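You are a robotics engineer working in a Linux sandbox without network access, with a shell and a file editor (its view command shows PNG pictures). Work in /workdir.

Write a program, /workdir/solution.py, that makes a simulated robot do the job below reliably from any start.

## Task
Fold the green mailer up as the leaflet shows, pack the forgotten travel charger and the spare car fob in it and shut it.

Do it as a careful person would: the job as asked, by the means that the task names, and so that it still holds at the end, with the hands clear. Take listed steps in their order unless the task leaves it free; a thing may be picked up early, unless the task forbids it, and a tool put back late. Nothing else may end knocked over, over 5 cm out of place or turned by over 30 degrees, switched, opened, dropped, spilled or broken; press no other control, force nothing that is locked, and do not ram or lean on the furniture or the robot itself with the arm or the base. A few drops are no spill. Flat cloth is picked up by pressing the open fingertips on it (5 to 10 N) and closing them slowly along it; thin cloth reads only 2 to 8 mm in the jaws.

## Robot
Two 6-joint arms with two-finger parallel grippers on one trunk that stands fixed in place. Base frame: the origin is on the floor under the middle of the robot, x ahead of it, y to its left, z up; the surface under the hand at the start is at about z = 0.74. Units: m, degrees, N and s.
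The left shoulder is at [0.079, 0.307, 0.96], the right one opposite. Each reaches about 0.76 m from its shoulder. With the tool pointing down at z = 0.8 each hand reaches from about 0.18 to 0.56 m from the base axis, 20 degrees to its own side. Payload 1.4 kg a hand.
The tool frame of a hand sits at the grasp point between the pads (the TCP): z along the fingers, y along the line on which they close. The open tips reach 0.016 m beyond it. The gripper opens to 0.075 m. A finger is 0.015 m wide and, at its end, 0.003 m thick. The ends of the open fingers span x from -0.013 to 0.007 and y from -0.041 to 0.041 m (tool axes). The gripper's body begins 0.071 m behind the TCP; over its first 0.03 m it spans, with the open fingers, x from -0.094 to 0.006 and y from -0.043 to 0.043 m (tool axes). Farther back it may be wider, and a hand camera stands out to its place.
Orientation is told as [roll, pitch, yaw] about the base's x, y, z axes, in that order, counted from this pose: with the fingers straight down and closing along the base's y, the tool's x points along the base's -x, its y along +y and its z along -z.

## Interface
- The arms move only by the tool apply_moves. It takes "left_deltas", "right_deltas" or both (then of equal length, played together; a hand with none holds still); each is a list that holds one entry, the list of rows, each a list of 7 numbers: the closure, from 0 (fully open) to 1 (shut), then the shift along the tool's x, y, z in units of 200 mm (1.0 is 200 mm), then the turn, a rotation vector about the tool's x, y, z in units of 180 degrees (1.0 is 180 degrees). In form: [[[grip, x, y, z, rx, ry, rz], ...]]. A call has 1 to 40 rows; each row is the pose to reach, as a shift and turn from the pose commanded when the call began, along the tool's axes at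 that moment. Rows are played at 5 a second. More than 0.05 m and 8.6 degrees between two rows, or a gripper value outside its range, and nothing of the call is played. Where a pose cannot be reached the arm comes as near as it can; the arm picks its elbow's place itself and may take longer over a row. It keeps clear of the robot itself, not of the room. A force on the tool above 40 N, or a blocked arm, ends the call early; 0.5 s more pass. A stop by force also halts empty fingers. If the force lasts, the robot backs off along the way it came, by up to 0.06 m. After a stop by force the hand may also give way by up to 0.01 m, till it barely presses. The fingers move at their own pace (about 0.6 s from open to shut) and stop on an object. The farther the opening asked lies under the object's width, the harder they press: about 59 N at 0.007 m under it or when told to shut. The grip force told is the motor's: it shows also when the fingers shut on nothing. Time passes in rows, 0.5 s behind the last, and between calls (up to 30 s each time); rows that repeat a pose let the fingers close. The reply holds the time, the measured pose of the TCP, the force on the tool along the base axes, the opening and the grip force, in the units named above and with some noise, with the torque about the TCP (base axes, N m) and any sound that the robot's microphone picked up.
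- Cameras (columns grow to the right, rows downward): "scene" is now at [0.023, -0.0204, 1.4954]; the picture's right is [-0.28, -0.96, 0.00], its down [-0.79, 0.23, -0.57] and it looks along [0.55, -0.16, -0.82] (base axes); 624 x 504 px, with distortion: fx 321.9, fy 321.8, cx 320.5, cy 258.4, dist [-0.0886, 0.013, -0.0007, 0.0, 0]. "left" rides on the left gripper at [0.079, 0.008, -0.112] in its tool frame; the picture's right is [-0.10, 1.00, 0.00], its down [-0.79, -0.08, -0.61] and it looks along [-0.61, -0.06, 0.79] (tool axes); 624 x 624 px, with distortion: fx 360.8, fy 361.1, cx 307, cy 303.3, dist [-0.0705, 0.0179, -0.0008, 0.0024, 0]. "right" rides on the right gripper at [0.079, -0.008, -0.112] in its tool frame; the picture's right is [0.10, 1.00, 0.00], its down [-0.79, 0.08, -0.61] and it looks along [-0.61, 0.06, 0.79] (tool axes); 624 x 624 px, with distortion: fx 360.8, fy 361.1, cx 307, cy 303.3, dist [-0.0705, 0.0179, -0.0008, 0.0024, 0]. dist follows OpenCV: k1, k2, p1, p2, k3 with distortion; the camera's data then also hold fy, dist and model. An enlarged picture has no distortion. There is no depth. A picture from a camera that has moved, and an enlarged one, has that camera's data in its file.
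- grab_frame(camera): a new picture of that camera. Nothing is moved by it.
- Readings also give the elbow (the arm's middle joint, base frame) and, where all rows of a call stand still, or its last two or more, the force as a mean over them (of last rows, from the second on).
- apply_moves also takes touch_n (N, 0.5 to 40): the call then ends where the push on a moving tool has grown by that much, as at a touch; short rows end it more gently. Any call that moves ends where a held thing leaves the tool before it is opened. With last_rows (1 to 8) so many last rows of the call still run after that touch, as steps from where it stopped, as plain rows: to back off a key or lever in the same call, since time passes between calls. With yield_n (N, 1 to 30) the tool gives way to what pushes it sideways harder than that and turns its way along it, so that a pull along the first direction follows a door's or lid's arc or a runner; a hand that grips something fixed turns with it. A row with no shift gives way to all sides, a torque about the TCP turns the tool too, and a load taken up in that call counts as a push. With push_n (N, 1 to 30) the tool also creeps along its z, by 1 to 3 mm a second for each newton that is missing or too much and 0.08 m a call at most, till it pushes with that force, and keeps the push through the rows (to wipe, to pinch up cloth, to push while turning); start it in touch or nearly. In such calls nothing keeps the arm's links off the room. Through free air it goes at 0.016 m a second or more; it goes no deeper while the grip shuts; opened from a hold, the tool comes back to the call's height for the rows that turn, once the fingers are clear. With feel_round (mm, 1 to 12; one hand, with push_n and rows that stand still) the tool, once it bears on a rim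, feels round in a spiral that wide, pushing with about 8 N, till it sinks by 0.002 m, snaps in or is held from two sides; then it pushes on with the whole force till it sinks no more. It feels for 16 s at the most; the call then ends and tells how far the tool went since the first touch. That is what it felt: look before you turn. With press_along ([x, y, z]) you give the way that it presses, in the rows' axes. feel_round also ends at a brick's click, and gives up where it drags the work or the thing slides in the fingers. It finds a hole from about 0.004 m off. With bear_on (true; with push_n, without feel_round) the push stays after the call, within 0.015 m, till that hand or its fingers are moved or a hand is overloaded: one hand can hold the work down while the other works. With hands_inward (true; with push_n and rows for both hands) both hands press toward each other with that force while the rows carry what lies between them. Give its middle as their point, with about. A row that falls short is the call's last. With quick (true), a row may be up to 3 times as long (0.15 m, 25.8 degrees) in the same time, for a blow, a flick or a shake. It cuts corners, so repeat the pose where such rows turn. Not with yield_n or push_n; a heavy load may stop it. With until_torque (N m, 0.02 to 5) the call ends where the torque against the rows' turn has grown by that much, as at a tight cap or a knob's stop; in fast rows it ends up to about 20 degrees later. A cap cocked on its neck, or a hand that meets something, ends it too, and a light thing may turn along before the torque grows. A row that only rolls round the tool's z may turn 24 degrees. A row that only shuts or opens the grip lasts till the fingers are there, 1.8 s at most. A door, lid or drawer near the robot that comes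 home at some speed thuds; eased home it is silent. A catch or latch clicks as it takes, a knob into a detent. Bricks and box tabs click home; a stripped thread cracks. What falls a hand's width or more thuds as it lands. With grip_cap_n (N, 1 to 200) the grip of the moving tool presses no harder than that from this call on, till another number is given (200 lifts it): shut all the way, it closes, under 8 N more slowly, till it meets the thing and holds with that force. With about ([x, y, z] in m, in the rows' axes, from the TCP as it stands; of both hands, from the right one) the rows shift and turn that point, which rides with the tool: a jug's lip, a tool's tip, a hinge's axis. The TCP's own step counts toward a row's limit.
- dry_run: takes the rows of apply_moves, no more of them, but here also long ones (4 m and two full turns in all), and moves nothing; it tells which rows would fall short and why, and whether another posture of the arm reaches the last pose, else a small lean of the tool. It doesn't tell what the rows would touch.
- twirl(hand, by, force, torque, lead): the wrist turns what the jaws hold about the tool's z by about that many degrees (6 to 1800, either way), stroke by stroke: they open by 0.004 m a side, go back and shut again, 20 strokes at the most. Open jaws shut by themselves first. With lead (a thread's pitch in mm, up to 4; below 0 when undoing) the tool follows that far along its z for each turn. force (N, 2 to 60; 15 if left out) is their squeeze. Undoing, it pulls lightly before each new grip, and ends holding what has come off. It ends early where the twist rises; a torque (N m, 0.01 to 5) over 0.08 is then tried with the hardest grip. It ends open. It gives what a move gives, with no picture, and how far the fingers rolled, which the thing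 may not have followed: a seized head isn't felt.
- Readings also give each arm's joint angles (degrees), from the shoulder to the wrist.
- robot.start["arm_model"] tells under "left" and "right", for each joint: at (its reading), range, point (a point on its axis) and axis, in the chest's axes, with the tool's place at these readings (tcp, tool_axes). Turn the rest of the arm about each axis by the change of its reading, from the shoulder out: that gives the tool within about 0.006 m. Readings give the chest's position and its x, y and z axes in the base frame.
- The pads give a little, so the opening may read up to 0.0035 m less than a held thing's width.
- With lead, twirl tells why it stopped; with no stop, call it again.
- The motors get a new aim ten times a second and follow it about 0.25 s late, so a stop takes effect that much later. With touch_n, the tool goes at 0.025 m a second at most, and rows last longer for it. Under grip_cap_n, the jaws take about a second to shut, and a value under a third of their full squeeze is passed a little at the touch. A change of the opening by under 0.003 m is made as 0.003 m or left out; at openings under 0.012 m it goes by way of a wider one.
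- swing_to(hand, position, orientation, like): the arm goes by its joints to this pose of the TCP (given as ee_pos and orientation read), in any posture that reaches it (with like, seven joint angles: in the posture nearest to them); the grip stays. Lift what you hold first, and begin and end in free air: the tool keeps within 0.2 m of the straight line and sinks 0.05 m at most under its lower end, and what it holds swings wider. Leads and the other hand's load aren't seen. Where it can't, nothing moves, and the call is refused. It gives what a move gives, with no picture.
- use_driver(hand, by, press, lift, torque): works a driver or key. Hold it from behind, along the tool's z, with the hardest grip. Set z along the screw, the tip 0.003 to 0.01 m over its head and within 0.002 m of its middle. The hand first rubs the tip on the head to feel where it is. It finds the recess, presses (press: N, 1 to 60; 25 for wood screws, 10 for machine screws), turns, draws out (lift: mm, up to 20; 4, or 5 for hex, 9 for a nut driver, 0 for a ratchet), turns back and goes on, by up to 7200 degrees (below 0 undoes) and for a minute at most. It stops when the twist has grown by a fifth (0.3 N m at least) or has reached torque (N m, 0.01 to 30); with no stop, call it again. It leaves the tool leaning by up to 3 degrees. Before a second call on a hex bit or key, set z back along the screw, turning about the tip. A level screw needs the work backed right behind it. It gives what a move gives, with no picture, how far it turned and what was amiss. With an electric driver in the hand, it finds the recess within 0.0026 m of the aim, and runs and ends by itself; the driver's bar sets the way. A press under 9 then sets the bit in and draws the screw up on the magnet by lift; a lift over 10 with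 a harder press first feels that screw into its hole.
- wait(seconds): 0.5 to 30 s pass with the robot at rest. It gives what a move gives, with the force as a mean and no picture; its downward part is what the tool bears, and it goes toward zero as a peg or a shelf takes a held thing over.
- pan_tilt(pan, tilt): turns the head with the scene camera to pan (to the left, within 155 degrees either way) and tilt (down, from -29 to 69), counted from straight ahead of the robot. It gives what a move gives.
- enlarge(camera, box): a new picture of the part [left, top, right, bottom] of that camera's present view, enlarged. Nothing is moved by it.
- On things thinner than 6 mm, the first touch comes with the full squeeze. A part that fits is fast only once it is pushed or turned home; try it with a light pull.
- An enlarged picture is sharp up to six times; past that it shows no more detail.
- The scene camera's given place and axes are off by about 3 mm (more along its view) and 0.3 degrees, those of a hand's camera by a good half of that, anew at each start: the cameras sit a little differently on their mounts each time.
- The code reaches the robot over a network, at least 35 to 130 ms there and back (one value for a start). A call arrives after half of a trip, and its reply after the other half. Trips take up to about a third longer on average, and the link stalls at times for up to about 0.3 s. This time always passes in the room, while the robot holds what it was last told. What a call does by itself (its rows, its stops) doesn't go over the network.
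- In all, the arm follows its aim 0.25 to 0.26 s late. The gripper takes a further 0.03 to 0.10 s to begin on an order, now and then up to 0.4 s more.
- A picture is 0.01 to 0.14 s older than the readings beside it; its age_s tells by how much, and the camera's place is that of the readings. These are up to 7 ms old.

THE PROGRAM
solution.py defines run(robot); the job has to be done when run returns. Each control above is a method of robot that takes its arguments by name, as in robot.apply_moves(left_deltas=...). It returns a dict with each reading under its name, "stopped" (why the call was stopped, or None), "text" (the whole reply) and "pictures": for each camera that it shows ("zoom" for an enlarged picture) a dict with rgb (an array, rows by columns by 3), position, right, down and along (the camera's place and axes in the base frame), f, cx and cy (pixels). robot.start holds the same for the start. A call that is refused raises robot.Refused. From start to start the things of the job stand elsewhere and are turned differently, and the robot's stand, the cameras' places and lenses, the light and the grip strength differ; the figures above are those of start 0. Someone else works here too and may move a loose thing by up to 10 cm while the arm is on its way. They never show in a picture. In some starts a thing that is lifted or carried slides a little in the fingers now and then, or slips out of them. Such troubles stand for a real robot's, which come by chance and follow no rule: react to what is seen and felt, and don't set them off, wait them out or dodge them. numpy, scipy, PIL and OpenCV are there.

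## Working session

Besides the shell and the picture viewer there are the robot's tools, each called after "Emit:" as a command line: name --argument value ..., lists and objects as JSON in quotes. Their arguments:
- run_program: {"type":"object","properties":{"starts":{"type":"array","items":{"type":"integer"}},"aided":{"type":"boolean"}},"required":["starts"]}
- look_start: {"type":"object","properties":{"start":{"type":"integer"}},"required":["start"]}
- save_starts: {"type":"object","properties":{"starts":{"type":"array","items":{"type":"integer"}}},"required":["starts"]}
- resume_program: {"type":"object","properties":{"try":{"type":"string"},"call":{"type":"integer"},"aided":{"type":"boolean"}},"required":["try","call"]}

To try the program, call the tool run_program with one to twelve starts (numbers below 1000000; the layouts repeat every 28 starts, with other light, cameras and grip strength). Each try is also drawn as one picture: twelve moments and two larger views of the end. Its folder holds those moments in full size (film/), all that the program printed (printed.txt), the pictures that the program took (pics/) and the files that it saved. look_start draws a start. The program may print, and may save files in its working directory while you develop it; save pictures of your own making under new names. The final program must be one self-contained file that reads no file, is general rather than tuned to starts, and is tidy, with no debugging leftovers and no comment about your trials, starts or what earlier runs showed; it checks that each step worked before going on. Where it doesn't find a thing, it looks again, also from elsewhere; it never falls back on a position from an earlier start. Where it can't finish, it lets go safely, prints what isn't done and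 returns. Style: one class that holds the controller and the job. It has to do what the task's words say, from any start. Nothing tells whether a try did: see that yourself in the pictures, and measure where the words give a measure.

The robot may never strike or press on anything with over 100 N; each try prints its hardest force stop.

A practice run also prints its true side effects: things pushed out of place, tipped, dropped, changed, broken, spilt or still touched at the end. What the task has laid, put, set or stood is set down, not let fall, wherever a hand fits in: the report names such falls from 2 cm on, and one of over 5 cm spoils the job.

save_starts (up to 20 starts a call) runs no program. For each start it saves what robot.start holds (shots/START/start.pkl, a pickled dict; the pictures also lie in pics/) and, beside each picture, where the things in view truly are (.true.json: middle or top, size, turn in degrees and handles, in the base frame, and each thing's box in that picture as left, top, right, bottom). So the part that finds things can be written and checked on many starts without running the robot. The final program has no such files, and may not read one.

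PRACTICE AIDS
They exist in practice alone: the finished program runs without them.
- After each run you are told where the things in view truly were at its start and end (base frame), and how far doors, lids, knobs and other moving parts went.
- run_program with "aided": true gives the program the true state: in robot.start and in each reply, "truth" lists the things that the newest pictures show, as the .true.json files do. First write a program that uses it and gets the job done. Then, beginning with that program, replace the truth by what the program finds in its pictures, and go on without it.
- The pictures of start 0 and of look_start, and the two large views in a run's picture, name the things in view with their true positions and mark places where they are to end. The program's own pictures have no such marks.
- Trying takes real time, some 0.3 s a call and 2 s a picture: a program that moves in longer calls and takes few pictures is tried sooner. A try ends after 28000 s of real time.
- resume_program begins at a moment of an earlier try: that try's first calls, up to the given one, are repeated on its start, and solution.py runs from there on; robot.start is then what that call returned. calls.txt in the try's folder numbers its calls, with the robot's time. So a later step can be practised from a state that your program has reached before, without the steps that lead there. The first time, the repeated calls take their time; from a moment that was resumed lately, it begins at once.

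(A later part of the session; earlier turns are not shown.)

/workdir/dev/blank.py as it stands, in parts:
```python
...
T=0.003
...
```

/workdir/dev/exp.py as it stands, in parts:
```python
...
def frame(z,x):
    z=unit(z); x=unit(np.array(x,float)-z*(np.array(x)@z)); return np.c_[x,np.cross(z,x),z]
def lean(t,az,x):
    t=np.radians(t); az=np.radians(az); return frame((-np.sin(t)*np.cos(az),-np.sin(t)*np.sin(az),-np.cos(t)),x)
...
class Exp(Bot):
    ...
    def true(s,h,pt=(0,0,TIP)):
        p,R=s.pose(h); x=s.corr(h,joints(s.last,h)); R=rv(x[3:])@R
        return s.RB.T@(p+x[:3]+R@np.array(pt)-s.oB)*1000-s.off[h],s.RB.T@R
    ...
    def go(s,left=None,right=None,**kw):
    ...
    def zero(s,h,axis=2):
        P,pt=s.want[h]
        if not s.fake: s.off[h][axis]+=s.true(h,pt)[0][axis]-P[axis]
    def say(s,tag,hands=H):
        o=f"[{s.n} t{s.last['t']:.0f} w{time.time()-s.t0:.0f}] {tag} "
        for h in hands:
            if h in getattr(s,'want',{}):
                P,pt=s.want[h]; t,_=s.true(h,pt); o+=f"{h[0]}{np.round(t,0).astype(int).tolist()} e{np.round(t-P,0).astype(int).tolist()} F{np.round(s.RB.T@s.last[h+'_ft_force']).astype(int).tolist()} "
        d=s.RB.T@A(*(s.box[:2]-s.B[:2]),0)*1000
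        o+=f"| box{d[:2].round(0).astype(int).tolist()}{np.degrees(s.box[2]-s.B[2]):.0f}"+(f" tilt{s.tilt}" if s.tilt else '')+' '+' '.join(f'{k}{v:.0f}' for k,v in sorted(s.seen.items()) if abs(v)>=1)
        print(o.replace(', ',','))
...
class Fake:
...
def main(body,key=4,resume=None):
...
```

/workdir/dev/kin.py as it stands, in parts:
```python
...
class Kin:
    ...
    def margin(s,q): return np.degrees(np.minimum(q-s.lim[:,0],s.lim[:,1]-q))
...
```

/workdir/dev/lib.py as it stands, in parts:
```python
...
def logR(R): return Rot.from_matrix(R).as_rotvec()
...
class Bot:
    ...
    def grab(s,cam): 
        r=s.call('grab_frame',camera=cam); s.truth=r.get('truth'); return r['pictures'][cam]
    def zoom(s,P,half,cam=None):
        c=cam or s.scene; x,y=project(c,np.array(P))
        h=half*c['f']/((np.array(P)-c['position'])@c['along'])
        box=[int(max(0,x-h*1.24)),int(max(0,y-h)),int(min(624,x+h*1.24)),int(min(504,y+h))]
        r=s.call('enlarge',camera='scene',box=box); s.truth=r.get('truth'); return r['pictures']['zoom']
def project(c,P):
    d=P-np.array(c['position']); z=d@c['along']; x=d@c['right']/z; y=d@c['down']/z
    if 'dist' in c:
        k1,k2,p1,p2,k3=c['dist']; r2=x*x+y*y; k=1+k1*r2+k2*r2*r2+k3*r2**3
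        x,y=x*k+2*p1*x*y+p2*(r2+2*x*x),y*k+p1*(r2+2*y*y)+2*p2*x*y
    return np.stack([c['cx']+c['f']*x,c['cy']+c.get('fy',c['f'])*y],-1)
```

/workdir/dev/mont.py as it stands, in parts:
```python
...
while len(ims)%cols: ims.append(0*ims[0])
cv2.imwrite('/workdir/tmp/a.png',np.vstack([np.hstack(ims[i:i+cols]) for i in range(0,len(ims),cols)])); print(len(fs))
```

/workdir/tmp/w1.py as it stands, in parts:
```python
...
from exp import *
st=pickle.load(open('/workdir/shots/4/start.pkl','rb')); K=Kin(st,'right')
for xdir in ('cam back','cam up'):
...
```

```bash
cd /workdir; cat > solution.py <<'E'
import sys; sys.path.insert(0,'/workdir/dev')
from exp import *
def body(b):
        U=-55; PB=(0,-.0375,TIP); PA=(0,.039,TIP)
        Rl=lambda t: lean(t,90,(-1,0,0)); Rr=lean(48,-90,(1,0,0))
        b.go(left=[((U,-133,40),Rl(-10),0,PB)],right=[((65,-140,40),Rr,1)])
        b.go(left=[((U,-133,8),Rl(-10),0,PB),((U,-133,0),Rl(-10),0,PB,(0,0,-2))],v=.05); b.say('down'); b.zero('left')
        b.go(left=[((U,-133,0),Rl(-10),0,PB,(0,0,-.8)),((U,-122,0),Rl(-10),0,PB,(0,1,-.8))],v=.04); b.say('edge')
        vb=b.true('left',PB)[0][1]
        b.go(left=[((U,vb,0),Rl(-3),0,PB,(0,0,-1.5)),((U,vb+76.5,3),Rl(-3),0,PA,(0,0,-20))],v=.06); b.say('press',['left']); print(b.true('left',PB)[0])
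        b.go(left=[((U,vb+76.5,3),Rl(-3),1,PA,(0,0,-20))]*6,grip_cap_n=8); b.say('shut',['left']); print(b.true('left',PB)[0],b.last['left_grip_width'],b.last['left_grip_force'])
        b.zoom(b.oB+b.RB@A(0,-.08,0.02),.14)
        for t in (5,12,20,27):
            w=b.last['left_grip_width']/2
            b.go(left=[((U,vb+76.5,3),Rl(t),1,(0,w+.0015,TIP),(0,0,-20))],w=15); b.say(f'roll{t}',['left']); print(b.true('left',(0,-w,TIP))[0],b.last['left_grip_width'],b.last['left_grip_force'])
        b.zoom(b.oB+b.RB@A(0,-.08,0.02),.14); b.grab('left'); b.grab('right')
run=main(body)
if __name__=='__main__':
    os.chdir('/tmp'); run(Fake(4))
E
python3 solution.py 2>&1| grep -E "IK|reach|Error"
```

```text
(no output)
```

Emit:
run_program --starts '[4]' --aided true

```text
start 4: the program ran to its end; ended at 4 s after 2 calls; force stops 0; side effects: none; picture: runs/019_start4/film.png
truly, at the start (base frame, m): green mailer middle [0.38, -0.023, 0.741], turned -94.0 degrees; forgotten travel charger middle [0.517, 0.191, 0.75], turned -83.0 degrees; green mailer inside top [0.384, -0.023, 0.743], turned -94.0 degrees; spare car fob middle [0.415, -0.405, 0.748], turned -149.0 degrees; green mailer right inner wall middle [0.367, -0.226, 0.741], turned to 0.0 degrees (shut 90.0, open 0.0); green mailer right wall top middle [0.37, -0.19, 0.741], turned to 0.0 degrees (shut 90.0, open 0.0); green mailer right outer wall middle [0.372, -0.153, 0.741], turned to -0.0 degrees (shut 90.0, open 0.0); green mailer right front ear middle [0.283, -0.136, 0.741], turned to -0.0 degrees (shut 90.0, open 0.0); green mailer right back ear middle [0.462, -0.147, 0.741], turned to 0.0 degrees (shut 90.0, open 0.0); green mailer front wall middle [0.29, -0.017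, 0.741], turned to 0.0 degrees (shut 90.0, open 0.0); green mailer right lid wing middle [0.553, -0.144, 0.741], turned to 0.0 degrees (shut 90.0, open 0.0); green mailer back wall middle [0.471, -0.029, 0.741], turned to -0.0 degrees (shut 90.0, open 0.0); green mailer left inner wall middle [0.393, 0.18, 0.741], turned to 0.0 degrees (shut 90.0, open 0.0); green mailer lid middle [0.56, -0.035, 0.741], turned to -0.0 degrees (shut 90.0, open 0.0); green mailer left wall top middle [0.391, 0.143, 0.741], turned to 0.0 degrees (shut 90.0, open 0.0); green mailer left front ear middle [0.298, 0.101, 0.741], turned to -0.0 degrees (shut 90.0, open 0.0)
truly, at the end (base frame, m): green mailer middle [0.38, -0.023, 0.741], turned -94.0 degrees; forgotten travel charger middle [0.517, 0.191, 0.75], turned -83.0 degrees; green mailer inside top [0.384, -0.023, 0.743], turned -94.0 degrees; green mailer left front ear middle [0.298, 0.101, 0.741], turned to -0.0 degrees (shut 90.0, open 0.0); green mailer right front ear middle [0.283, -0.136, 0.741], turned to -0.0 degrees (shut 90.0, open 0.0); green mailer left wall top middle [0.391, 0.143, 0.741], turned to 0.0 degrees (shut 90.0, open 0.0); green mailer left outer wall middle [0.388, 0.107, 0.741], turned to -0.0 degrees (shut 90.0, open 0.0); green mailer front wall middle [0.29, -0.017, 0.741], turned to 0.0 degrees (shut 90.0, open 0.0); green mailer left inner wall middle [0.393, 0.18, 0.741], turned to 0.0 degrees (shut 90.0, open 0.0); green mailer right outer wall middle [0.372, -0.153, 0.741], turned to -0.0 degrees (shut 90.0, open 0.0); green mailer right wall top middle [0.37, -0.19, 0.741], turned to 0.0 degrees (shut 90.0, open 0.0); green mailer right inner wall middle [0.367, -0.226, 0.741], turned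 to 0.0 degrees (shut 90.0, open 0.0); green mailer left back ear middle [0.477, 0.089, 0.741], turned to 0.0 degrees (shut 90.0, open 0.0); green mailer right back ear middle [0.462, -0.147, 0.741], turned to 0.0 degrees (shut 90.0, open 0.0); green mailer back wall middle [0.471, -0.029, 0.741], turned to -0.0 degrees (shut 90.0, open 0.0); green mailer left lid wing middle [0.567, 0.075, 0.741], turned to 0.0 degrees (shut 90.0, open 0.0)
truly, parts that move: green mailer right inner wall turns from 90 (shut) to 0 (open) degrees: 0 at the start, 0 to 0 on the way, 0 at the end; green mailer right wall top turns from 90 (shut) to 0 (open) degrees: 0 at the start, 0 to 0 on the way, 0 at the end; green mailer right outer wall turns from 90 (shut) to 0 (open) degrees: -0 at the start, -0 to -0 on the way, -0 at the end; green mailer right front ear turns from 90 (shut) to 0 (open) degrees: -0 at the start, -0 to -0 on the way, -0 at the end; green mailer right back ear turns from 90 (shut) to 0 (open) degrees: 0 at the start, 0 to 0 on the way, 0 at the end; green mailer front wall turns from 90 (shut) to 0 (open) degrees: 0 at the start, 0 to 0 on the way, 0 at the end; green mailer right lid wing turns from 90 (shut) to 0 (open) degrees: 0 at the start, 0 to 0 on the way, 0 at the end; green mailer back wall turns from 90 (shut) to 0 (open) degrees: -0 at the start, -0 to -0 on the way, -0 at the end
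  !! right hand out of reach, approached as far as the arm can: row 14 (row 14: the arm would meet the robot's body; short by 0.012 m and 5.0 degrees)
None
[2 t4 w7] FAIL l[-127,-127,71] e[-72,6,31] F[-2,0,0] r[100,-119,74] e[35,21,34] F[-2,0,0] | box[0,0]0
```

```bash
cd /workdir; cat > solution.py <<'E'
import sys; sys.path.insert(0,'/workdir/dev')
from exp import *
def body(b):
    rng=np.random.default_rng(0); K=b.K['right']; p0,R0_,_=b.cmd['right']; out=[]; t0=time.time()
    while len(out)<700 and time.time()-t0<400:
        P=A(rng.uniform(.16,.42),rng.uniform(-.35,.12),rng.uniform(.745,.86)); t=rng.uniform(0,70); az=rng.uniform(150,290); yaw=np.radians(rng.uniform(60,300))
        R=lean(t,az,(np.cos(yaw),np.sin(yaw),0)); p=P-R[:,2]*TIP; q,e=K.ik(p,R)
        if e>1e-4 or K.margin(q).min()<2 and np.delete(K.margin(q),2).min()<2 or q[2]>np.radians(174): continue
        rows=[[0.,*map(float,R0_.T@(p-p0)/.2),*map(float,logR(R0_.T@R)/np.pi)]]
        r=b.r.dry_run(right_deltas=[rows]); out.append((p,R,q,r['text']))
        if len(out)<4: print(r['text'],list(r))
    pickle.dump(out,open('dry.pkl','wb')); print(len(out),time.time()-t0)
run=main(body)
E
```

```text
(no output)
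```

Emit:
run_program --starts '[4]'

```text
start 4: the program crashed; ended at 0 s after 0 calls; force stops 0; side effects: none; picture: runs/020_start4/film.png
truly, at the start (base frame, m): green mailer middle [0.38, -0.023, 0.741], turned -94.0 degrees; forgotten travel charger middle [0.517, 0.191, 0.75], turned -83.0 degrees; green mailer inside top [0.384, -0.023, 0.743], turned -94.0 degrees; spare car fob middle [0.415, -0.405, 0.748], turned -149.0 degrees; green mailer right inner wall middle [0.367, -0.226, 0.741], turned to 0.0 degrees (shut 90.0, open 0.0); green mailer right wall top middle [0.37, -0.19, 0.741], turned to 0.0 degrees (shut 90.0, open 0.0); green mailer right outer wall middle [0.372, -0.153, 0.741], turned to -0.0 degrees (shut 90.0, open 0.0); green mailer right front ear middle [0.283, -0.136, 0.741], turned to -0.0 degrees (shut 90.0, open 0.0); green mailer right back ear middle [0.462, -0.147, 0.741], turned to 0.0 degrees (shut 90.0, open 0.0); green mailer front wall middle [0.29, -0.017, 0.741], turned to 0.0 degrees (shut 90.0, open 0.0); green mailer right lid wing middle [0.553, -0.144, 0.741], turned to 0.0 degrees (shut 90.0, open 0.0); green mailer back wall middle [0.471, -0.029, 0.741], turned to -0.0 degrees (shut 90.0, open 0.0); green mailer left inner wall middle [0.393, 0.18, 0.741], turned to 0.0 degrees (shut 90.0, open 0.0); green mailer lid middle [0.56, -0.035, 0.741], turned to -0.0 degrees (shut 90.0, open 0.0); green mailer left wall top middle [0.391, 0.143, 0.741], turned to 0.0 degrees (shut 90.0, open 0.0); green mailer left front ear middle [0.298, 0.101, 0.741], turned to -0.0 degrees (shut 90.0, open 0.0)
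truly, at the end (base frame, m): green mailer middle [0.38, -0.023, 0.741], turned -94.0 degrees; forgotten travel charger middle [0.517, 0.191, 0.75], turned -83.0 degrees; green mailer inside top [0.384, -0.023, 0.743], turned -94.0 degrees; spare car fob middle [0.415, -0.405, 0.748], turned -149.0 degrees; green mailer right inner wall middle [0.367, -0.226, 0.741], turned to 0.0 degrees (shut 90.0, open 0.0); green mailer right wall top middle [0.37, -0.19, 0.741], turned to 0.0 degrees (shut 90.0, open 0.0); green mailer right outer wall middle [0.372, -0.153, 0.741], turned to -0.0 degrees (shut 90.0, open 0.0); green mailer right front ear middle [0.283, -0.136, 0.741], turned to -0.0 degrees (shut 90.0, open 0.0); green mailer right back ear middle [0.462, -0.147, 0.741], turned to 0.0 degrees (shut 90.0, open 0.0); green mailer front wall middle [0.29, -0.017, 0.741], turned to 0.0 degrees (shut 90.0, open 0.0); green mailer right lid wing middle [0.553, -0.144, 0.741], turned to 0.0 degrees (shut 90.0, open 0.0); green mailer back wall middle [0.471, -0.029, 0.741], turned to -0.0 degrees (shut 90.0, open 0.0); green mailer left inner wall middle [0.393, 0.18, 0.741], turned to 0.0 degrees (shut 90.0, open 0.0); green mailer lid middle [0.56, -0.035, 0.741], turned to -0.0 degrees (shut 90.0, open 0.0); green mailer left wall top middle [0.391, 0.143, 0.741], turned to 0.0 degrees (shut 90.0, open 0.0); green mailer left front ear middle [0.298, 0.101, 0.741], turned to -0.0 degrees (shut 90.0, open 0.0)
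truly, parts that move: green mailer right inner wall turns from 90 (shut) to 0 (open) degrees: 0 at the start, 0 to 0 on the way, 0 at the end; green mailer right wall top turns from 90 (shut) to 0 (open) degrees: 0 at the start, 0 to 0 on the way, 0 at the end; green mailer right outer wall turns from 90 (shut) to 0 (open) degrees: -0 at the start, -0 to -0 on the way, -0 at the end; green mailer right front ear turns from 90 (shut) to 0 (open) degrees: -0 at the start, -0 to -0 on the way, -0 at the end; green mailer right back ear turns from 90 (shut) to 0 (open) degrees: 0 at the start, 0 to 0 on the way, 0 at the end; green mailer front wall turns from 90 (shut) to 0 (open) degrees: 0 at the start, 0 to 0 on the way, 0 at the end; green mailer right lid wing turns from 90 (shut) to 0 (open) degrees: 0 at the start, 0 to 0 on the way, 0 at the end; green mailer back wall turns from 90 (shut) to 0 (open) degrees: -0 at the start, -0 to -0 on the way, -0 at the end
Traceback (most recent call last):
  File "/workdir/dev/exp.py", line 109, in run
    b=Exp(robot,key,resume)
  File "/workdir/dev/exp.py", line 17, in __init__
    s.fix()
    ~~~~~^^
  File "/workdir/dev/exp.py", line 29, in fix
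    def fix(s): s.B=np.array(s.box); s.RB=rz(np.degrees(s.B[2])); s.oB=A(s.B[0],s.B[1],TAB)
                                                        ~~~^^^
IndexError: too many indices for array: array is 0-dimensional, but 1 were indexed
```

Emit:
run_program --starts '[4]' --aided true

```text
start 4: the program ran to its end; ended at 50 s after 701 calls; force stops 0; side effects: none; picture: runs/021_start4/film.png
truly, at the start (base frame, m): green mailer middle [0.38, -0.023, 0.741], turned -94.0 degrees; forgotten travel charger middle [0.517, 0.191, 0.75], turned -83.0 degrees; green mailer inside top [0.384, -0.023, 0.743], turned -94.0 degrees; spare car fob middle [0.415, -0.405, 0.748], turned -149.0 degrees; green mailer right inner wall middle [0.367, -0.226, 0.741], turned to 0.0 degrees (shut 90.0, open 0.0); green mailer right wall top middle [0.37, -0.19, 0.741], turned to 0.0 degrees (shut 90.0, open 0.0); green mailer right outer wall middle [0.372, -0.153, 0.741], turned to -0.0 degrees (shut 90.0, open 0.0); green mailer right front ear middle [0.283, -0.136, 0.741], turned to -0.0 degrees (shut 90.0, open 0.0); green mailer right back ear middle [0.462, -0.147, 0.741], turned to 0.0 degrees (shut 90.0, open 0.0); green mailer front wall middle [0.29, -0.017, 0.741], turned to 0.0 degrees (shut 90.0, open 0.0); green mailer right lid wing middle [0.553, -0.144, 0.741], turned to 0.0 degrees (shut 90.0, open 0.0); green mailer back wall middle [0.471, -0.029, 0.741], turned to -0.0 degrees (shut 90.0, open 0.0); green mailer left inner wall middle [0.393, 0.18, 0.741], turned to 0.0 degrees (shut 90.0, open 0.0); green mailer lid middle [0.56, -0.035, 0.741], turned to -0.0 degrees (shut 90.0, open 0.0); green mailer left wall top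 middle [0.391, 0.143, 0.741], turned to 0.0 degrees (shut 90.0, open 0.0); green mailer left front ear middle [0.298, 0.101, 0.741], turned to -0.0 degrees (shut 90.0, open 0.0)
truly, at the end (base frame, m): green mailer middle [0.38, -0.023, 0.741], turned -94.0 degrees; forgotten travel charger middle [0.517, 0.191, 0.75], turned -83.0 degrees; green mailer inside top [0.384, -0.023, 0.743], turned -94.0 degrees; spare car fob middle [0.415, -0.405, 0.748], turned -149.0 degrees; green mailer right inner wall middle [0.367, -0.226, 0.741], turned to 0.0 degrees (shut 90.0, open 0.0); green mailer right wall top middle [0.37, -0.19, 0.741], turned to 0.0 degrees (shut 90.0, open 0.0); green mailer right outer wall middle [0.372, -0.153, 0.741], turned to -0.0 degrees (shut 90.0, open 0.0); green mailer right front ear middle [0.283, -0.136, 0.741], turned to -0.0 degrees (shut 90.0, open 0.0); green mailer right back ear middle [0.462, -0.147, 0.741], turned to 0.0 degrees (shut 90.0, open 0.0); green mailer front wall middle [0.29, -0.017, 0.741], turned to 0.0 degrees (shut 90.0, open 0.0); green mailer right lid wing middle [0.553, -0.144, 0.741], turned to 0.0 degrees (shut 90.0, open 0.0); green mailer back wall middle [0.471, -0.029, 0.741], turned to -0.0 degrees (shut 90.0, open 0.0); green mailer left inner wall middle [0.393, 0.18, 0.741], turned to 0.0 degrees (shut 90.0, open 0.0); green mailer lid middle [0.56, -0.035, 0.741], turned to -0.0 degrees (shut 90.0, open 0.0); green mailer left wall top middle [0.391, 0.143, 0.741], turned to 0.0 degrees (shut 90.0, open 0.0); green mailer left front ear middle [0.298, 0.101, 0.741], turned to -0.0 degrees (shut 90.0, open 0.0)
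truly, parts that move: green mailer right inner wall turns from 90 (shut) to 0 (open) degrees: 0 at the start, 0 to 0 on the way, 0 at the end; green mailer right wall top turns from 90 (shut) to 0 (open) degrees: 0 at the start, 0 to 0 on the way, 0 at the end; green mailer right outer wall turns from 90 (shut) to 0 (open) degrees: -0 at the start, -0 to -0 on the way, -0 at the end; green mailer right front ear turns from 90 (shut) to 0 (open) degrees: -0 at the start, -0 to -0 on the way, -0 at the end; green mailer right back ear turns from 90 (shut) to 0 (open) degrees: 0 at the start, 0 to 0 on the way, 0 at the end; green mailer front wall turns from 90 (shut) to 0 (open) degrees: 0 at the start, 0 to 0 on the way, 0 at the end; green mailer right lid wing turns from 90 (shut) to 0 (open) degrees: 0 at the start, 0 to 0 on the way, 0 at the end; green mailer back wall turns from 90 (shut) to 0 (open) degrees: -0 at the start, -0 to -0 on the way, -0 at the end
every row is in reach ['stopped', 'text', 'every row is in reach', 'truth', 'pictures']
every row is in reach ['stopped', 'text', 'every row is in reach', 'truth', 'pictures']
right hand would fall short: row 1 (row 1: the arm would meet the robot's body; short by 0.006 m and 1.0 degrees; no clear posture reaches the last pose from here; it does with the tool turned by [-15.0, 3.0, -1.0] degrees about the base axes) ['stopped', 'text', 'right hand would fall short', 'truth', 'pictures']
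700 220.02027297019958
```

```bash
cd /workdir; cp runs/021_start4/dry.pkl dev/dry.pkl; cat > tmp/d1.py <<'E'
import sys; sys.path.insert(0,'/workdir/dev')
from exp import *
import re,collections
from scipy.optimize import minimize, differential_evolution
D=pickle.load(open('dev/dry.pkl','rb'))
print(collections.Counter(re.sub(r'[-\d\.]+','#',t.split(';')[0])[:110] for *_,t in D))
st=pickle.load(open('/workdir/shots/4/start.pkl','rb')); K=Kin(st,'right')
D=[d for d in D if 'body' in d[3] or 'every row' in d[3]]
y=np.array(['body' in d[3] for d in D]); p=np.array([d[0] for d in D]); R=np.array([d[1] for d in D]); q=np.degrees([d[2] for d in D])
P=np.array([K.fk(d[2],True)[3] for d in D])
cam=p+R@A(.079,0,-.112); body=p+R@A(-.045,0,-.1)
import PIL.Image
im=np.full((500,1500,3),255,'u1')
for k,X in enumerate((P[:,4],cam,body)):
    for x,b in zip(X,y): cv2.circle(im,(int(k*500+(x[0]+.0)*1000),int((1.2-x[2])*1000)),3,(0,0,255) if b else (0,160,0),-1)
    for g in range(0,500,100): cv2.line(im,(k*500+g,0),(k*500+g,500),(180,)*3); cv2.line(im,(0,g),(1500,g),(180,)*3)
cv2.imwrite('tmp/a.png',im)
print(y.sum(),len(y)); print('max elbow ok',q[~y,2].max())
E
python3 tmp/d1.py
```

```text
Counter({'every row is in reach': 504, "right hand would fall short: row # (row #: the arm would meet the robot's body": 196})
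196 700
max elbow ok 170.84941458350104
```

View /workdir/tmp/a.png

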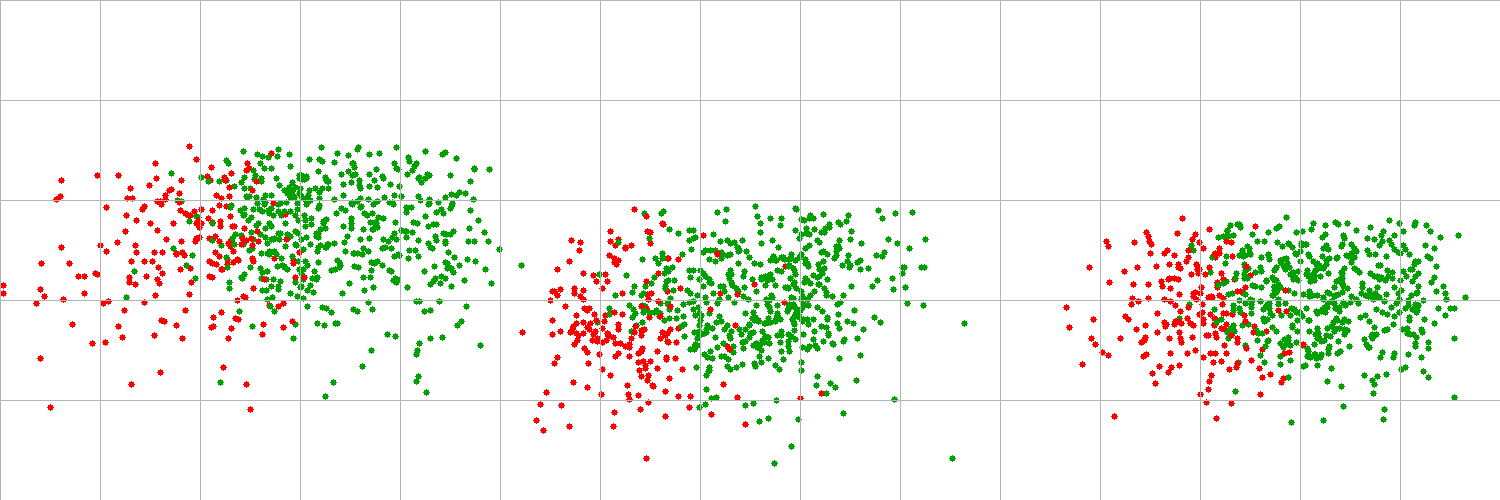

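```bash
cd /workdir; cat >> tmp/d1.py <<'E'
def pts(p,R,P):
    T=np.array([[.079,0,-.112],[.04,0,-.11],[-.075,.025,-.09],[-.075,-.025,-.09],[-.015,.025,-.09],[-.015,-.025,-.09],[-.045,0,-.14]])
    return np.concatenate([p[:,None]+np.einsum('nij,kj->nki',R,T),P[:,[5,4,3]]],1)
X=pts(p,R,P); grp=[0,1,2,2,2,2,3,4,5,6]
def dist(x):
    xp,zt,zb=x[:3]; r=np.array(x[3:10])[grp]
    d=np.stack([X[...,0]-xp,np.maximum(X[...,2]-zt,zb-X[...,2])],-1)
    d1=np.linalg.norm(np.maximum(d,0),axis=-1)+np.minimum(d.max(-1),0)-r
    d=np.stack([np.hypot(X[...,0]-.06,X[...,1]+.3)-x[10],np.maximum(X[...,2]-x[11],zt-X[...,2])],-1)
    d2=np.linalg.norm(np.maximum(d,0),axis=-1)+np.minimum(d.max(-1),0)-r
    return np.minimum(np.minimum(d1,d2).min(1),(x[12]-q[:,2])*.002)
loss=lambda x: np.mean(np.logaddexp(0,np.where(y,1,-1)*dist(x)/.003))
r=differential_evolution(loss,[(.08,.2),(.8,.92),(.7,.9),(.015,.03),(.0,.03)]+[(.0,.06)]*5+[(.02,.09),(.9,1.05),(165,175)],seed=1,maxiter=150,popsize=12,tol=1e-3)
d=dist(r.x); print(r.x.round(3),r.fun,((d<0)!=y).sum(),np.sort(d[y])[-10:],np.sort(d[~y])[:10])
E
python3 tmp/d1.py
```

```text
Counter({'every row is in reach': 504, "right hand would fall short: row # (row #: the arm would meet the robot's body": 196})
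196 700
max elbow ok 170.84941458350104
[  0.144   0.866   0.718   0.023   0.013   0.06    0.003   0.01    0.059   0.06    0.061   0.957 174.799] 0.20313857952718212 34 [0.0085 0.0093 0.0095 0.0097 0.0159 0.0178 0.0209 0.0272 0.0276 0.0387] [-0.034  -0.0183 -0.0178 -0.0146 -0.0142 -0.0119 -0.0117 -0.0066 -0.0057 -0.003 ]
```

```bash
cd /workdir; cat > tmp/r1.py <<'E'
import sys; sys.path.insert(0,'/workdir/dev')
from exp import *
xs=np.arange(1.0,0.1,-.004); ys=np.arange(.75,-.75,-.004)
G=np.stack(np.broadcast_arrays(xs[:,None],ys[None],.74),-1); ims=[]
for k in range(28):
    c=pickle.load(open(f'shots/{k}/start.pkl','rb'))['pictures']['scene']
    px=project(c,G).astype('f4'); im=cv2.remap(c['rgb'][...,::-1].copy(),px[...,0],px[...,1],cv2.INTER_LINEAR)
    for x in (.3,.43,.726): cv2.line(im,(0,int((1-x)/.004)),(400,int((1-x)/.004)),(0,0,255),1)
    for y in (-.45,0,.45): cv2.line(im,(int((.75-y)/.004),0),(int((.75-y)/.004),300),(255,0,0),1)
    cv2.putText(im,str(k),(3,18),0,.6,(0,255,255),2); ims.append(im)
ims+=[0*im]*2
cv2.imwrite('tmp/a.png',np.vstack([np.hstack(ims[i:i+5]) for i in range(0,30,5)]))
E
python3 tmp/r1.py
```

```text
(no output)
```

View /workdir/tmp/a.png

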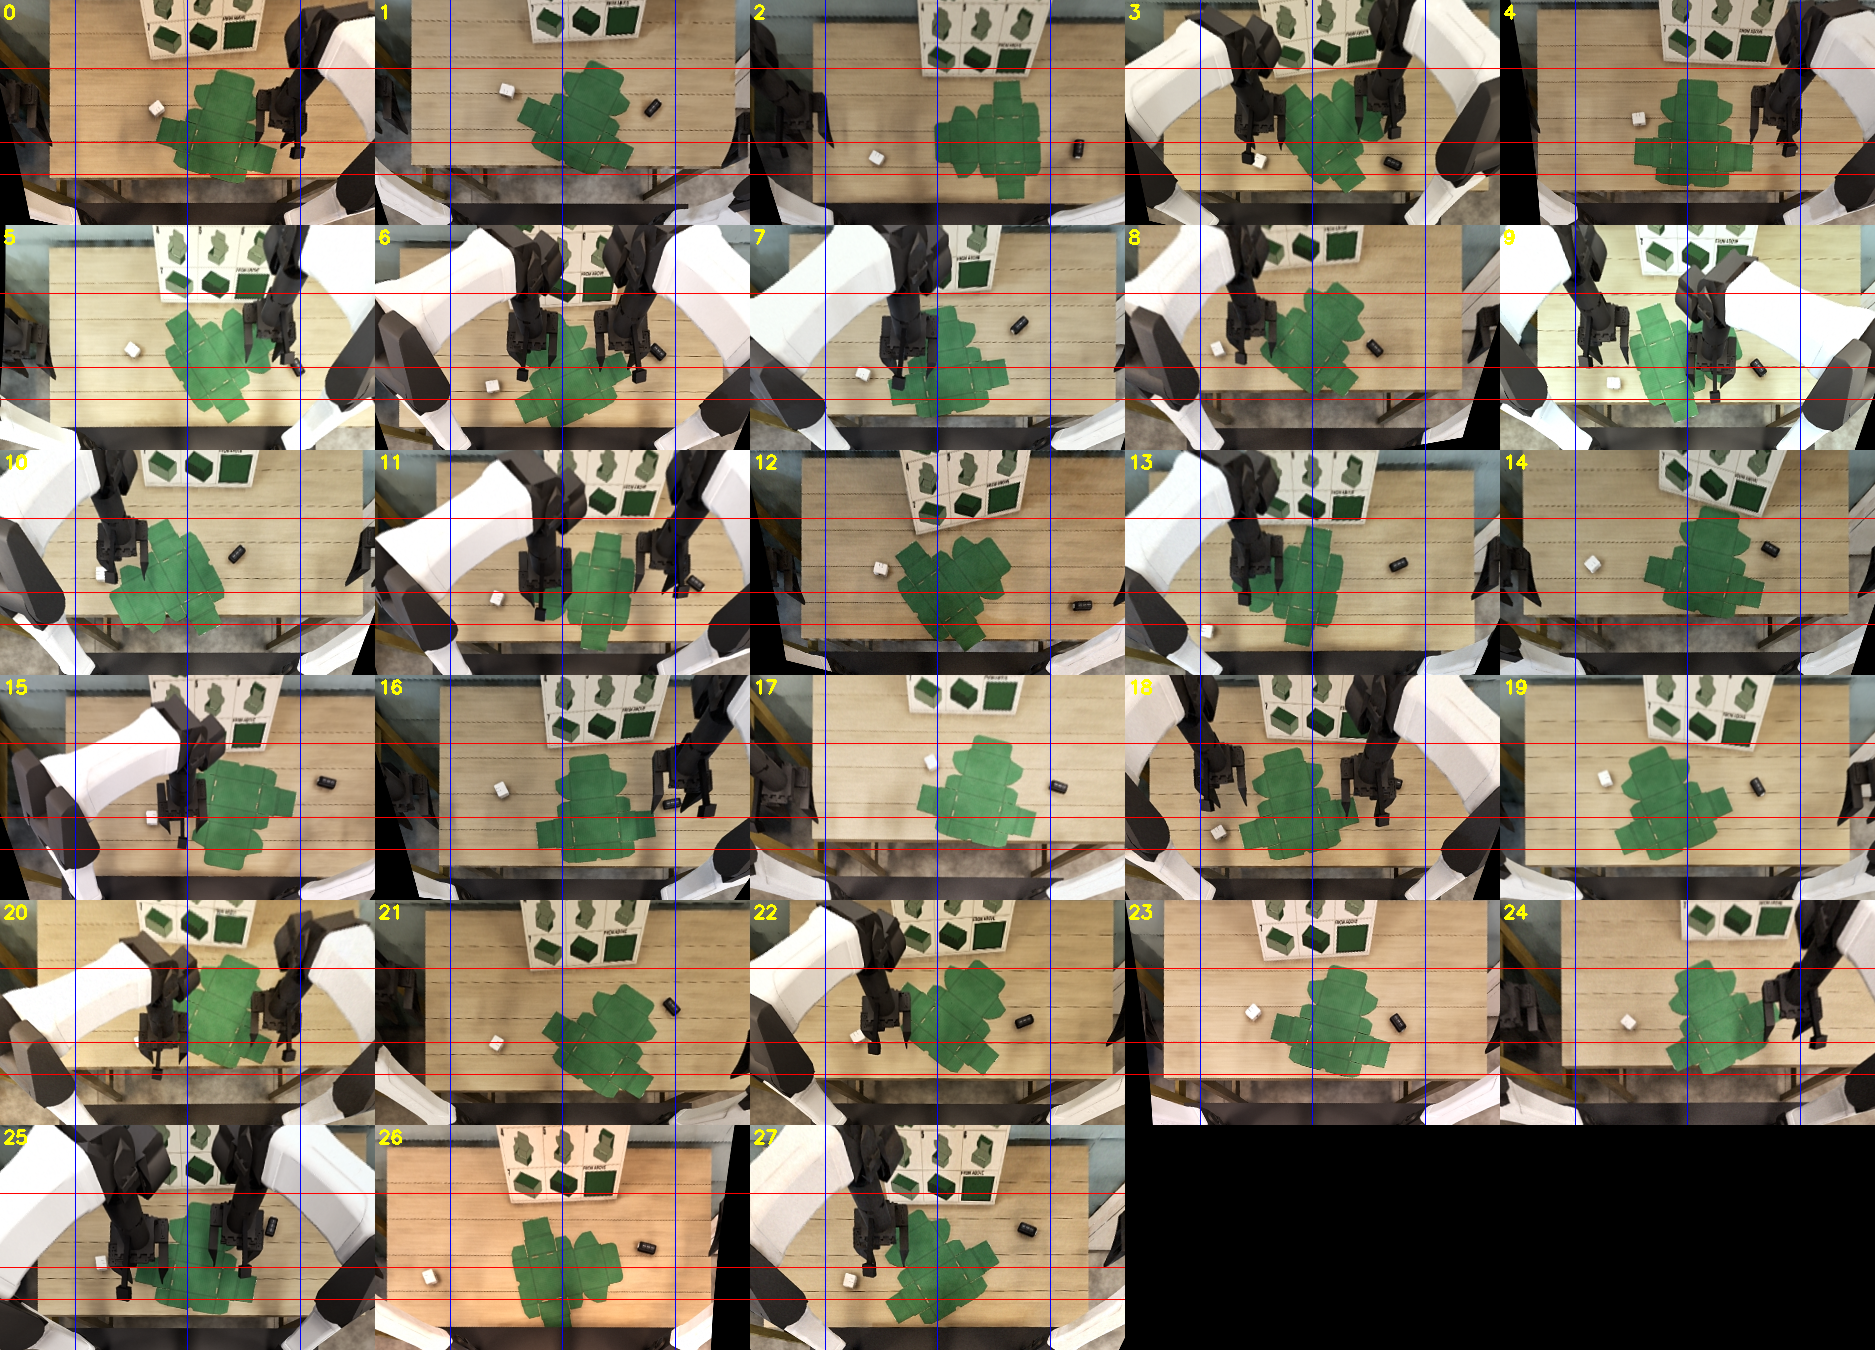

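```bash
cd /workdir
cat > dev/prim.py <<'E'
from exp import *
Z=A(0,0,1); OTHER={'left':'right','right':'left'}; SG={'left':-1,'right':1}
def d2(a): return A(np.cos(np.radians(a)),np.sin(np.radians(a)),0)
def tool(cam,tau=0,n=None,sig=0):
    """camera toward azimuth cam; lean tau toward azimuth n; lean sig toward the camera"""
    R=frame((0,0,-1),d2(cam)); R=rv(np.cross(Z,d2(cam))*np.radians(sig))@R
    return R if n is None else rv(np.cross(Z,d2(n))*np.radians(tau))@R
def hold(b,h,u,v,R,N=12,up=40):
    b.go(**{h:[((u,v,up),R,1),((u,v,12),R,1)]}); b.go(**{h:[((u,v,3),R,1),((u,v,3),R,1,None,(0,0,-N))]},v=.08)
def edge_lift(b,h,E,n,cam,r,top,sig=0,rad=5,tan=1.5,k=0.,log=True):
    E=A(*E,0); N=d2(n); R=lambda t: tool(cam,t,n,sig); pt=(.005 if sig>3 else 0,.0375*np.sign(R(0)[:,1]@N),TIP)
    W=lambda P,t=10,F=None:(P,R(t),0,pt,F); G=lambda p,**kw: b.go(**{h:p},**kw)
    G([W(E+8*N+30*Z)])
    G([W(E+8*N+6*Z),W(E+8*N,F=-2*Z)],v=.06); b.say('down',[h]); b.zero(h)
    G([W(E+8*N,F=-.8*Z),W(E,F=-.8*Z-1.5*N),W(E,F=-.5*Z-rad*N)],v=.05); b.say('edge',[h])
    def arc(a,F=True):
        t=np.radians(a); e=N*np.cos(t)+Z*np.sin(t); return W(E+r*(e-N),10-k*a,-rad*e+tan*min(1,a/20)*(Z*np.cos(t)-N*np.sin(t)))
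    aa=np.linspace(0,top,7)
    for i in (0,2,4): G([arc(a) for a in aa[i+1:i+3]],v=.06); b.say('lift%d'%aa[i+2],[h])
    G([arc(a) for a in aa[4:1:-1]]+[W(E+10*N+20*Z)],v=.08); b.say('let go',[h])
    return R,pt
E
cat > solution.py <<'E'
import sys; sys.path.insert(0,'/workdir/dev')
from prim import *
def body(b):
    b.go(left=[((-50,10,60),tool(180,sig=35),1)],right=[((55,-132,60),tool(0,10,-90),0,(0,.0375,TIP))])
    hold(b,'left',-50,10,tool(180,sig=35),15); b.say('hold')
    R,pt=edge_lift(b,'right',(55,-124.5),-90,0,67,54,rad=6,tan=2)
    b.zoom(b.oB+b.RB@A(0,-.05,0.02),.16)
run=main(body)
if __name__=='__main__':
    os.chdir('/tmp'); run(Fake(4))
E
python3 solution.py 2>&1| grep -E "IK|reach|Error"
```

```text
(no output)
```

Emit:
run_program --starts '[4]' --aided true

```text
start 4: the program ran to its end; ended at 12 s after 8 calls; force stops 0; side effects: lp box is still touched; picture: runs/022_start4/film.png
truly, at the start (base frame, m): green mailer middle [0.38, -0.023, 0.741], turned -94.0 degrees; forgotten travel charger middle [0.517, 0.191, 0.75], turned -83.0 degrees; green mailer inside top [0.384, -0.023, 0.743], turned -94.0 degrees; spare car fob middle [0.415, -0.405, 0.748], turned -149.0 degrees; green mailer right inner wall middle [0.367, -0.226, 0.741], turned to 0.0 degrees (shut 90.0, open 0.0); green mailer right wall top middle [0.37, -0.19, 0.741], turned to 0.0 degrees (shut 90.0, open 0.0); green mailer right outer wall middle [0.372, -0.153, 0.741], turned to -0.0 degrees (shut 90.0, open 0.0); green mailer right front ear middle [0.283, -0.136, 0.741], turned to -0.0 degrees (shut 90.0, open 0.0); green mailer right back ear middle [0.462, -0.147, 0.741], turned to 0.0 degrees (shut 90.0, open 0.0); green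 mailer front wall middle [0.29, -0.017, 0.741], turned to 0.0 degrees (shut 90.0, open 0.0); green mailer right lid wing middle [0.553, -0.144, 0.741], turned to 0.0 degrees (shut 90.0, open 0.0); green mailer back wall middle [0.471, -0.029, 0.741], turned to -0.0 degrees (shut 90.0, open 0.0); green mailer left inner wall middle [0.393, 0.18, 0.741], turned to 0.0 degrees (shut 90.0, open 0.0); green mailer lid middle [0.56, -0.035, 0.741], turned to -0.0 degrees (shut 90.0, open 0.0); green mailer left wall top middle [0.391, 0.143, 0.741], turned to 0.0 degrees (shut 90.0, open 0.0); green mailer left front ear middle [0.298, 0.101, 0.741], turned to -0.0 degrees (shut 90.0, open 0.0)
truly, at the end (base frame, m): green mailer middle [0.384, -0.023, 0.741], turned -92.0 degrees; forgotten travel charger middle [0.517, 0.191, 0.75], turned -83.0 degrees; green mailer front wall middle [0.293, -0.02, 0.742], turned to 0.6 degrees (shut 90.0, open 0.0); green mailer left outer wall middle [0.388, 0.107, 0.742], turned to 0.0 degrees (shut 90.0, open 0.0); green mailer right front ear middle [0.29, -0.139, 0.742], turned to -0.0 degrees (shut 90.0, open 0.0); green mailer left back ear middle [0.477, 0.092, 0.742], turned to 0.0 degrees (shut 90.0, open 0.0); green mailer left wall top middle [0.389, 0.143, 0.742], turned to -0.0 degrees (shut 90.0, open 0.0); green mailer back wall middle [0.475, -0.026, 0.741], turned to 0.0 degrees (shut 90.0, open 0.0); green mailer left front ear middle [0.298, 0.098, 0.742], turned to 0.0 degrees (shut 90.0, open 0.0); green mailer right outer wall middle [0.38, -0.153, 0.742], turned to 0.0 degrees (shut 90.0, open 0.0); green mailer left inner wall middle [0.39, 0.18, 0.742], turned to -0.0 degrees (shut 90.0, open 0.0); green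 mailer left lid wing middle [0.568, 0.081, 0.742], turned to 0.0 degrees (shut 90.0, open 0.0); green mailer right back ear middle [0.47, -0.145, 0.742], turned to 0.0 degrees (shut 90.0, open 0.0); green mailer right inner wall middle [0.377, -0.226, 0.742], turned to -0.0 degrees (shut 90.0, open 0.0); green mailer lid middle [0.564, -0.029, 0.742], turned to -0.0 degrees (shut 90.0, open 0.0); green mailer right lid wing middle [0.561, -0.139, 0.742], turned to -0.0 degrees (shut 90.0, open 0.0)
truly, parts that move: green mailer right inner wall turns from 90 (shut) to 0 (open) degrees: 0 at the start, 0 to 0 on the way, -0 at the end; green mailer right wall top turns from 90 (shut) to 0 (open) degrees: 0 at the start, 0 to 0 on the way, -0 at the end; green mailer right outer wall turns from 90 (shut) to 0 (open) degrees: -0 at the start, -0 to -0 on the way, 0 at the end; green mailer right front ear turns from 90 (shut) to 0 (open) degrees: -0 at the start, -0 to -0 on the way, -0 at the end; green mailer right back ear turns from 90 (shut) to 0 (open) degrees: 0 at the start, 0 to 0 on the way, 0 at the end; green mailer front wall turns from 90 (shut) to 0 (open) degrees: 0 at the start, 0 to 0.6 on the way, 0.6 at the end; green mailer right lid wing turns from 90 (shut) to 0 (open) degrees: 0 at the start, 0 to 0 on the way, -0 at the end; green mailer back wall turns from 90 (shut) to 0 (open) degrees: -0 at the start, -0 to -0 on the way, 0 at the end
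[4 t7 w11] hold l[-49,9,2] e[1,-1,-1] F[1,2,17] r[55,-132,62] e[0,0,2] F[1,0,-1] | box[0,0]0 
[6 t9 w16] down r[53,-133,2] e[-2,0,2] F[-1,0,8] | box[0,0]0 
[7 t11 w21] edge r[55,-118,1] e[0,6,1] F[-1,-3,0] | box[0,3]2 
  !! right hand out of reach, approached as far as the arm can: row 2 (row 2: the arm would meet the other arm; short by 0.011 m and 0.0 degrees)
None
[8 t12 w23] FAIL l[-49,10,2] e[1,0,-1] F[1,0,17] r[44,-93,16] e[-11,28,-5] F[1,-1,2] | box[0,4]2
```

```bash
cd /workdir; cat >> dev/prim.py <<'E'
def pry(b,h,E,n,cam,top,sig=0,press=24,cap=10,step=9):
    E=A(*E,0); N=d2(n); R=lambda t: tool(cam,t,n,sig); sb=np.sign(R(0)[:,1]@N); x=.005 if sig>3 else 0
    PB=lambda w=.075:(x,sb*w/2,TIP); PA=lambda w=.075:(x,-sb*(w/2+.0015),TIP); G=lambda p,**kw: b.go(**{h:p},**kw)
    W=lambda P,t=10,F=None:(P,R(t),0,PB(),F)
    G([W(E+7*N+30*Z)])
    G([W(E+7*N+6*Z),W(E+7*N,F=-2*Z)],v=.06); b.say('down',[h]); b.zero(h)
    G([W(E+7*N,F=-.8*Z),W(E-2*N,F=-.8*Z-1*N)],v=.05); b.say('edge',[h])
    E=b.true(h,PB())[0]*A(1,1,0); Pa=E-76.5*N+3*Z
    G([W(E,3,-1.5*Z),(Pa,R(3),0,PA(),-press*Z)],v=.08); b.say('press',[h]); print(b.true(h,PB())[0].round(1))
    G([(Pa,R(3),1,PA(),-press*Z)]*3,grip_cap_n=cap)
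    for t in np.r_[0,np.arange(step,top+1,step)]:
        w=b.last[h+'_grip_width']
        if t: G([(Pa,R(-t),1,PA(w),-press*Z)],w=20)
        b.say(f'roll{t}',[h]); w=b.last[h+'_grip_width']; print(b.true(h,PB(w))[0].round(1),w,b.last[h+'_grip_force'])
        if w<.04: raise Stop
    G([(Pa,R(-12),1,PA(w),-press*Z)],w=30)
    G([(Pa,R(-12),0,PA(w),-press*Z/2)]*2+[(Pa+20*Z+4*N,R(-12),0,PA())]); b.say('let go',[h])
E
cat > solution.py <<'E'
import sys; sys.path.insert(0,'/workdir/dev')
from prim import *
def body(b):
    pry(b,'right',(65,-124.5),-90,0,32,step=8)
    b.zoom(b.oB+b.RB@A(0,-.05,0.02),.16)
run=main(body)
if __name__=='__main__':
    os.chdir('/tmp'); run(Fake(4))
E
python3 solution.py 2>&1| grep -E "IK|reach|Error"
```

```text
(no output)
```

Emit:
run_program --starts '[4]' --aided true

```text
start 4: the program ran to its end; ended at 21 s after 13 calls; force stops 0; side effects: none; picture: runs/023_start4/film.png
truly, at the start (base frame, m): green mailer middle [0.38, -0.023, 0.741], turned -94.0 degrees; forgotten travel charger middle [0.517, 0.191, 0.75], turned -83.0 degrees; green mailer inside top [0.384, -0.023, 0.743], turned -94.0 degrees; spare car fob middle [0.415, -0.405, 0.748], turned -149.0 degrees; green mailer right inner wall middle [0.367, -0.226, 0.741], turned to 0.0 degrees (shut 90.0, open 0.0); green mailer right wall top middle [0.37, -0.19, 0.741], turned to 0.0 degrees (shut 90.0, open 0.0); green mailer right outer wall middle [0.372, -0.153, 0.741], turned to -0.0 degrees (shut 90.0, open 0.0); green mailer right front ear middle [0.283, -0.136, 0.741], turned to -0.0 degrees (shut 90.0, open 0.0); green mailer right back ear middle [0.462, -0.147, 0.741], turned to 0.0 degrees (shut 90.0, open 0.0);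 green mailer front wall middle [0.29, -0.017, 0.741], turned to 0.0 degrees (shut 90.0, open 0.0); green mailer right lid wing middle [0.553, -0.144, 0.741], turned to 0.0 degrees (shut 90.0, open 0.0); green mailer back wall middle [0.471, -0.029, 0.741], turned to -0.0 degrees (shut 90.0, open 0.0); green mailer left inner wall middle [0.393, 0.18, 0.741], turned to 0.0 degrees (shut 90.0, open 0.0); green mailer lid middle [0.56, -0.035, 0.741], turned to -0.0 degrees (shut 90.0, open 0.0); green mailer left wall top middle [0.391, 0.143, 0.741], turned to 0.0 degrees (shut 90.0, open 0.0); green mailer left front ear middle [0.298, 0.101, 0.741], turned to -0.0 degrees (shut 90.0, open 0.0)
truly, at the end (base frame, m): green mailer middle [0.385, -0.024, 0.742], turned -93.0 degrees; forgotten travel charger middle [0.517, 0.191, 0.75], turned -83.0 degrees; green mailer front wall middle [0.295, -0.02, 0.748], turned to 11.7 degrees (shut 90.0, open 0.0); green mailer right front ear middle [0.29, -0.138, 0.748], turned to 0.0 degrees (shut 90.0, open 0.0); green mailer right outer wall middle [0.378, -0.154, 0.742], turned to 0.4 degrees (shut 90.0, open 0.0); green mailer right wall top middle [0.377, -0.191, 0.742], turned to -0.1 degrees (shut 90.0, open 0.0); green mailer right inner wall middle [0.375, -0.227, 0.742], turned to -0.1 degrees (shut 90.0, open 0.0); green mailer left front ear middle [0.302, 0.099, 0.748], turned to 0.0 degrees (shut 90.0, open 0.0); green mailer right back ear middle [0.469, -0.147, 0.742], turned to 0.0 degrees (shut 90.0, open 0.0); green mailer back wall middle [0.476, -0.028, 0.742], turned to -0.0 degrees (shut 90.0, open 0.0); green mailer left outer wall middle [0.391, 0.106, 0.742], turned to 0.2 degrees (shut 90.0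, open 0.0); green mailer left wall top middle [0.393, 0.143, 0.742], turned to -0.0 degrees (shut 90.0, open 0.0); green mailer left back ear middle [0.48, 0.09, 0.742], turned to 0.0 degrees (shut 90.0, open 0.0); green mailer lid middle [0.565, -0.033, 0.742], turned to 0.0 degrees (shut 90.0, open 0.0); green mailer left inner wall middle [0.395, 0.179, 0.742], turned to -0.0 degrees (shut 90.0, open 0.0); green mailer left lid wing middle [0.57, 0.077, 0.742], turned to 0.0 degrees (shut 90.0, open 0.0)
truly, parts that move: green mailer right inner wall turns from 90 (shut) to 0 (open) degrees: 0 at the start, -0.1 to 0 on the way, -0.1 at the end; green mailer right wall top turns from 90 (shut) to 0 (open) degrees: 0 at the start, -0.1 to 0 on the way, -0.1 at the end; green mailer right outer wall turns from 90 (shut) to 0 (open) degrees: -0 at the start, -0 to 0.7 on the way, 0.4 at the end; green mailer right front ear turns from 90 (shut) to 0 (open) degrees: -0 at the start, -0 to -0 on the way, 0 at the end; green mailer right back ear turns from 90 (shut) to 0 (open) degrees: 0 at the start, 0 to 0 on the way, 0 at the end; green mailer front wall turns from 90 (shut) to 0 (open) degrees: 0 at the start, 0 to 28.2 on the way, 11.7 at the end; green mailer right lid wing turns from 90 (shut) to 0 (open) degrees: 0 at the start, 0 to 0 on the way, 0 at the end; green mailer back wall turns from 90 (shut) to 0 (open) degrees: -0 at the start, -0.1 to -0 on the way, -0 at the end
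[3 t5 w8] down r[65,-131,2] e[0,0,2] F[-1,1,4] | box[0,0]0 
[4 t6 w10] edge r[63,-118,2] e[-2,5,2] F[0,-1,-1] | box[1,5]1 
[5 t8 w16] press r[63,-47,0] e[0,-5,-3] F[0,2,24] | box[1,5]1 
[  63.8 -123.    -1.8]
[6 t14 w30] roll0 r[64,-47,0] e[1,-5,-3] F[0,1,25] | box[1,5]1 
[  64.5 -122.4   -1.8] 0.0736 10.7
[7 t14 w34] roll8 r[62,-44,1] e[-1,-3,-2] F[0,-3,23] | box[1,5]1 F10
[  62.5 -118.2   11.5] 0.0733 9.1
[8 t16 w37] roll16 r[61,-43,2] e[-2,-2,-1] F[-1,-3,24] | box[1,5]1 F19
[  61.6 -115.3   21.3] 0.0728 6.0
[9 t17 w41] roll24 r[60,-44,2] e[-3,-2,-1] F[-1,-1,25] | box[1,5]1 F28
[  60.6 -110.3   31.7] 0.0702 8.4
[10 t18 w45] roll32 r[58,-39,-1] e[-5,3,-4] F[-2,2,24] | box[1,6]1 F12
[ 59.6 -92.9  31.4] 0.0536 0.0
[12 t21 w52] let go r[64,-48,22] e[1,-2,-1] F[-2,1,-1] | box[1,5]1 F12
```

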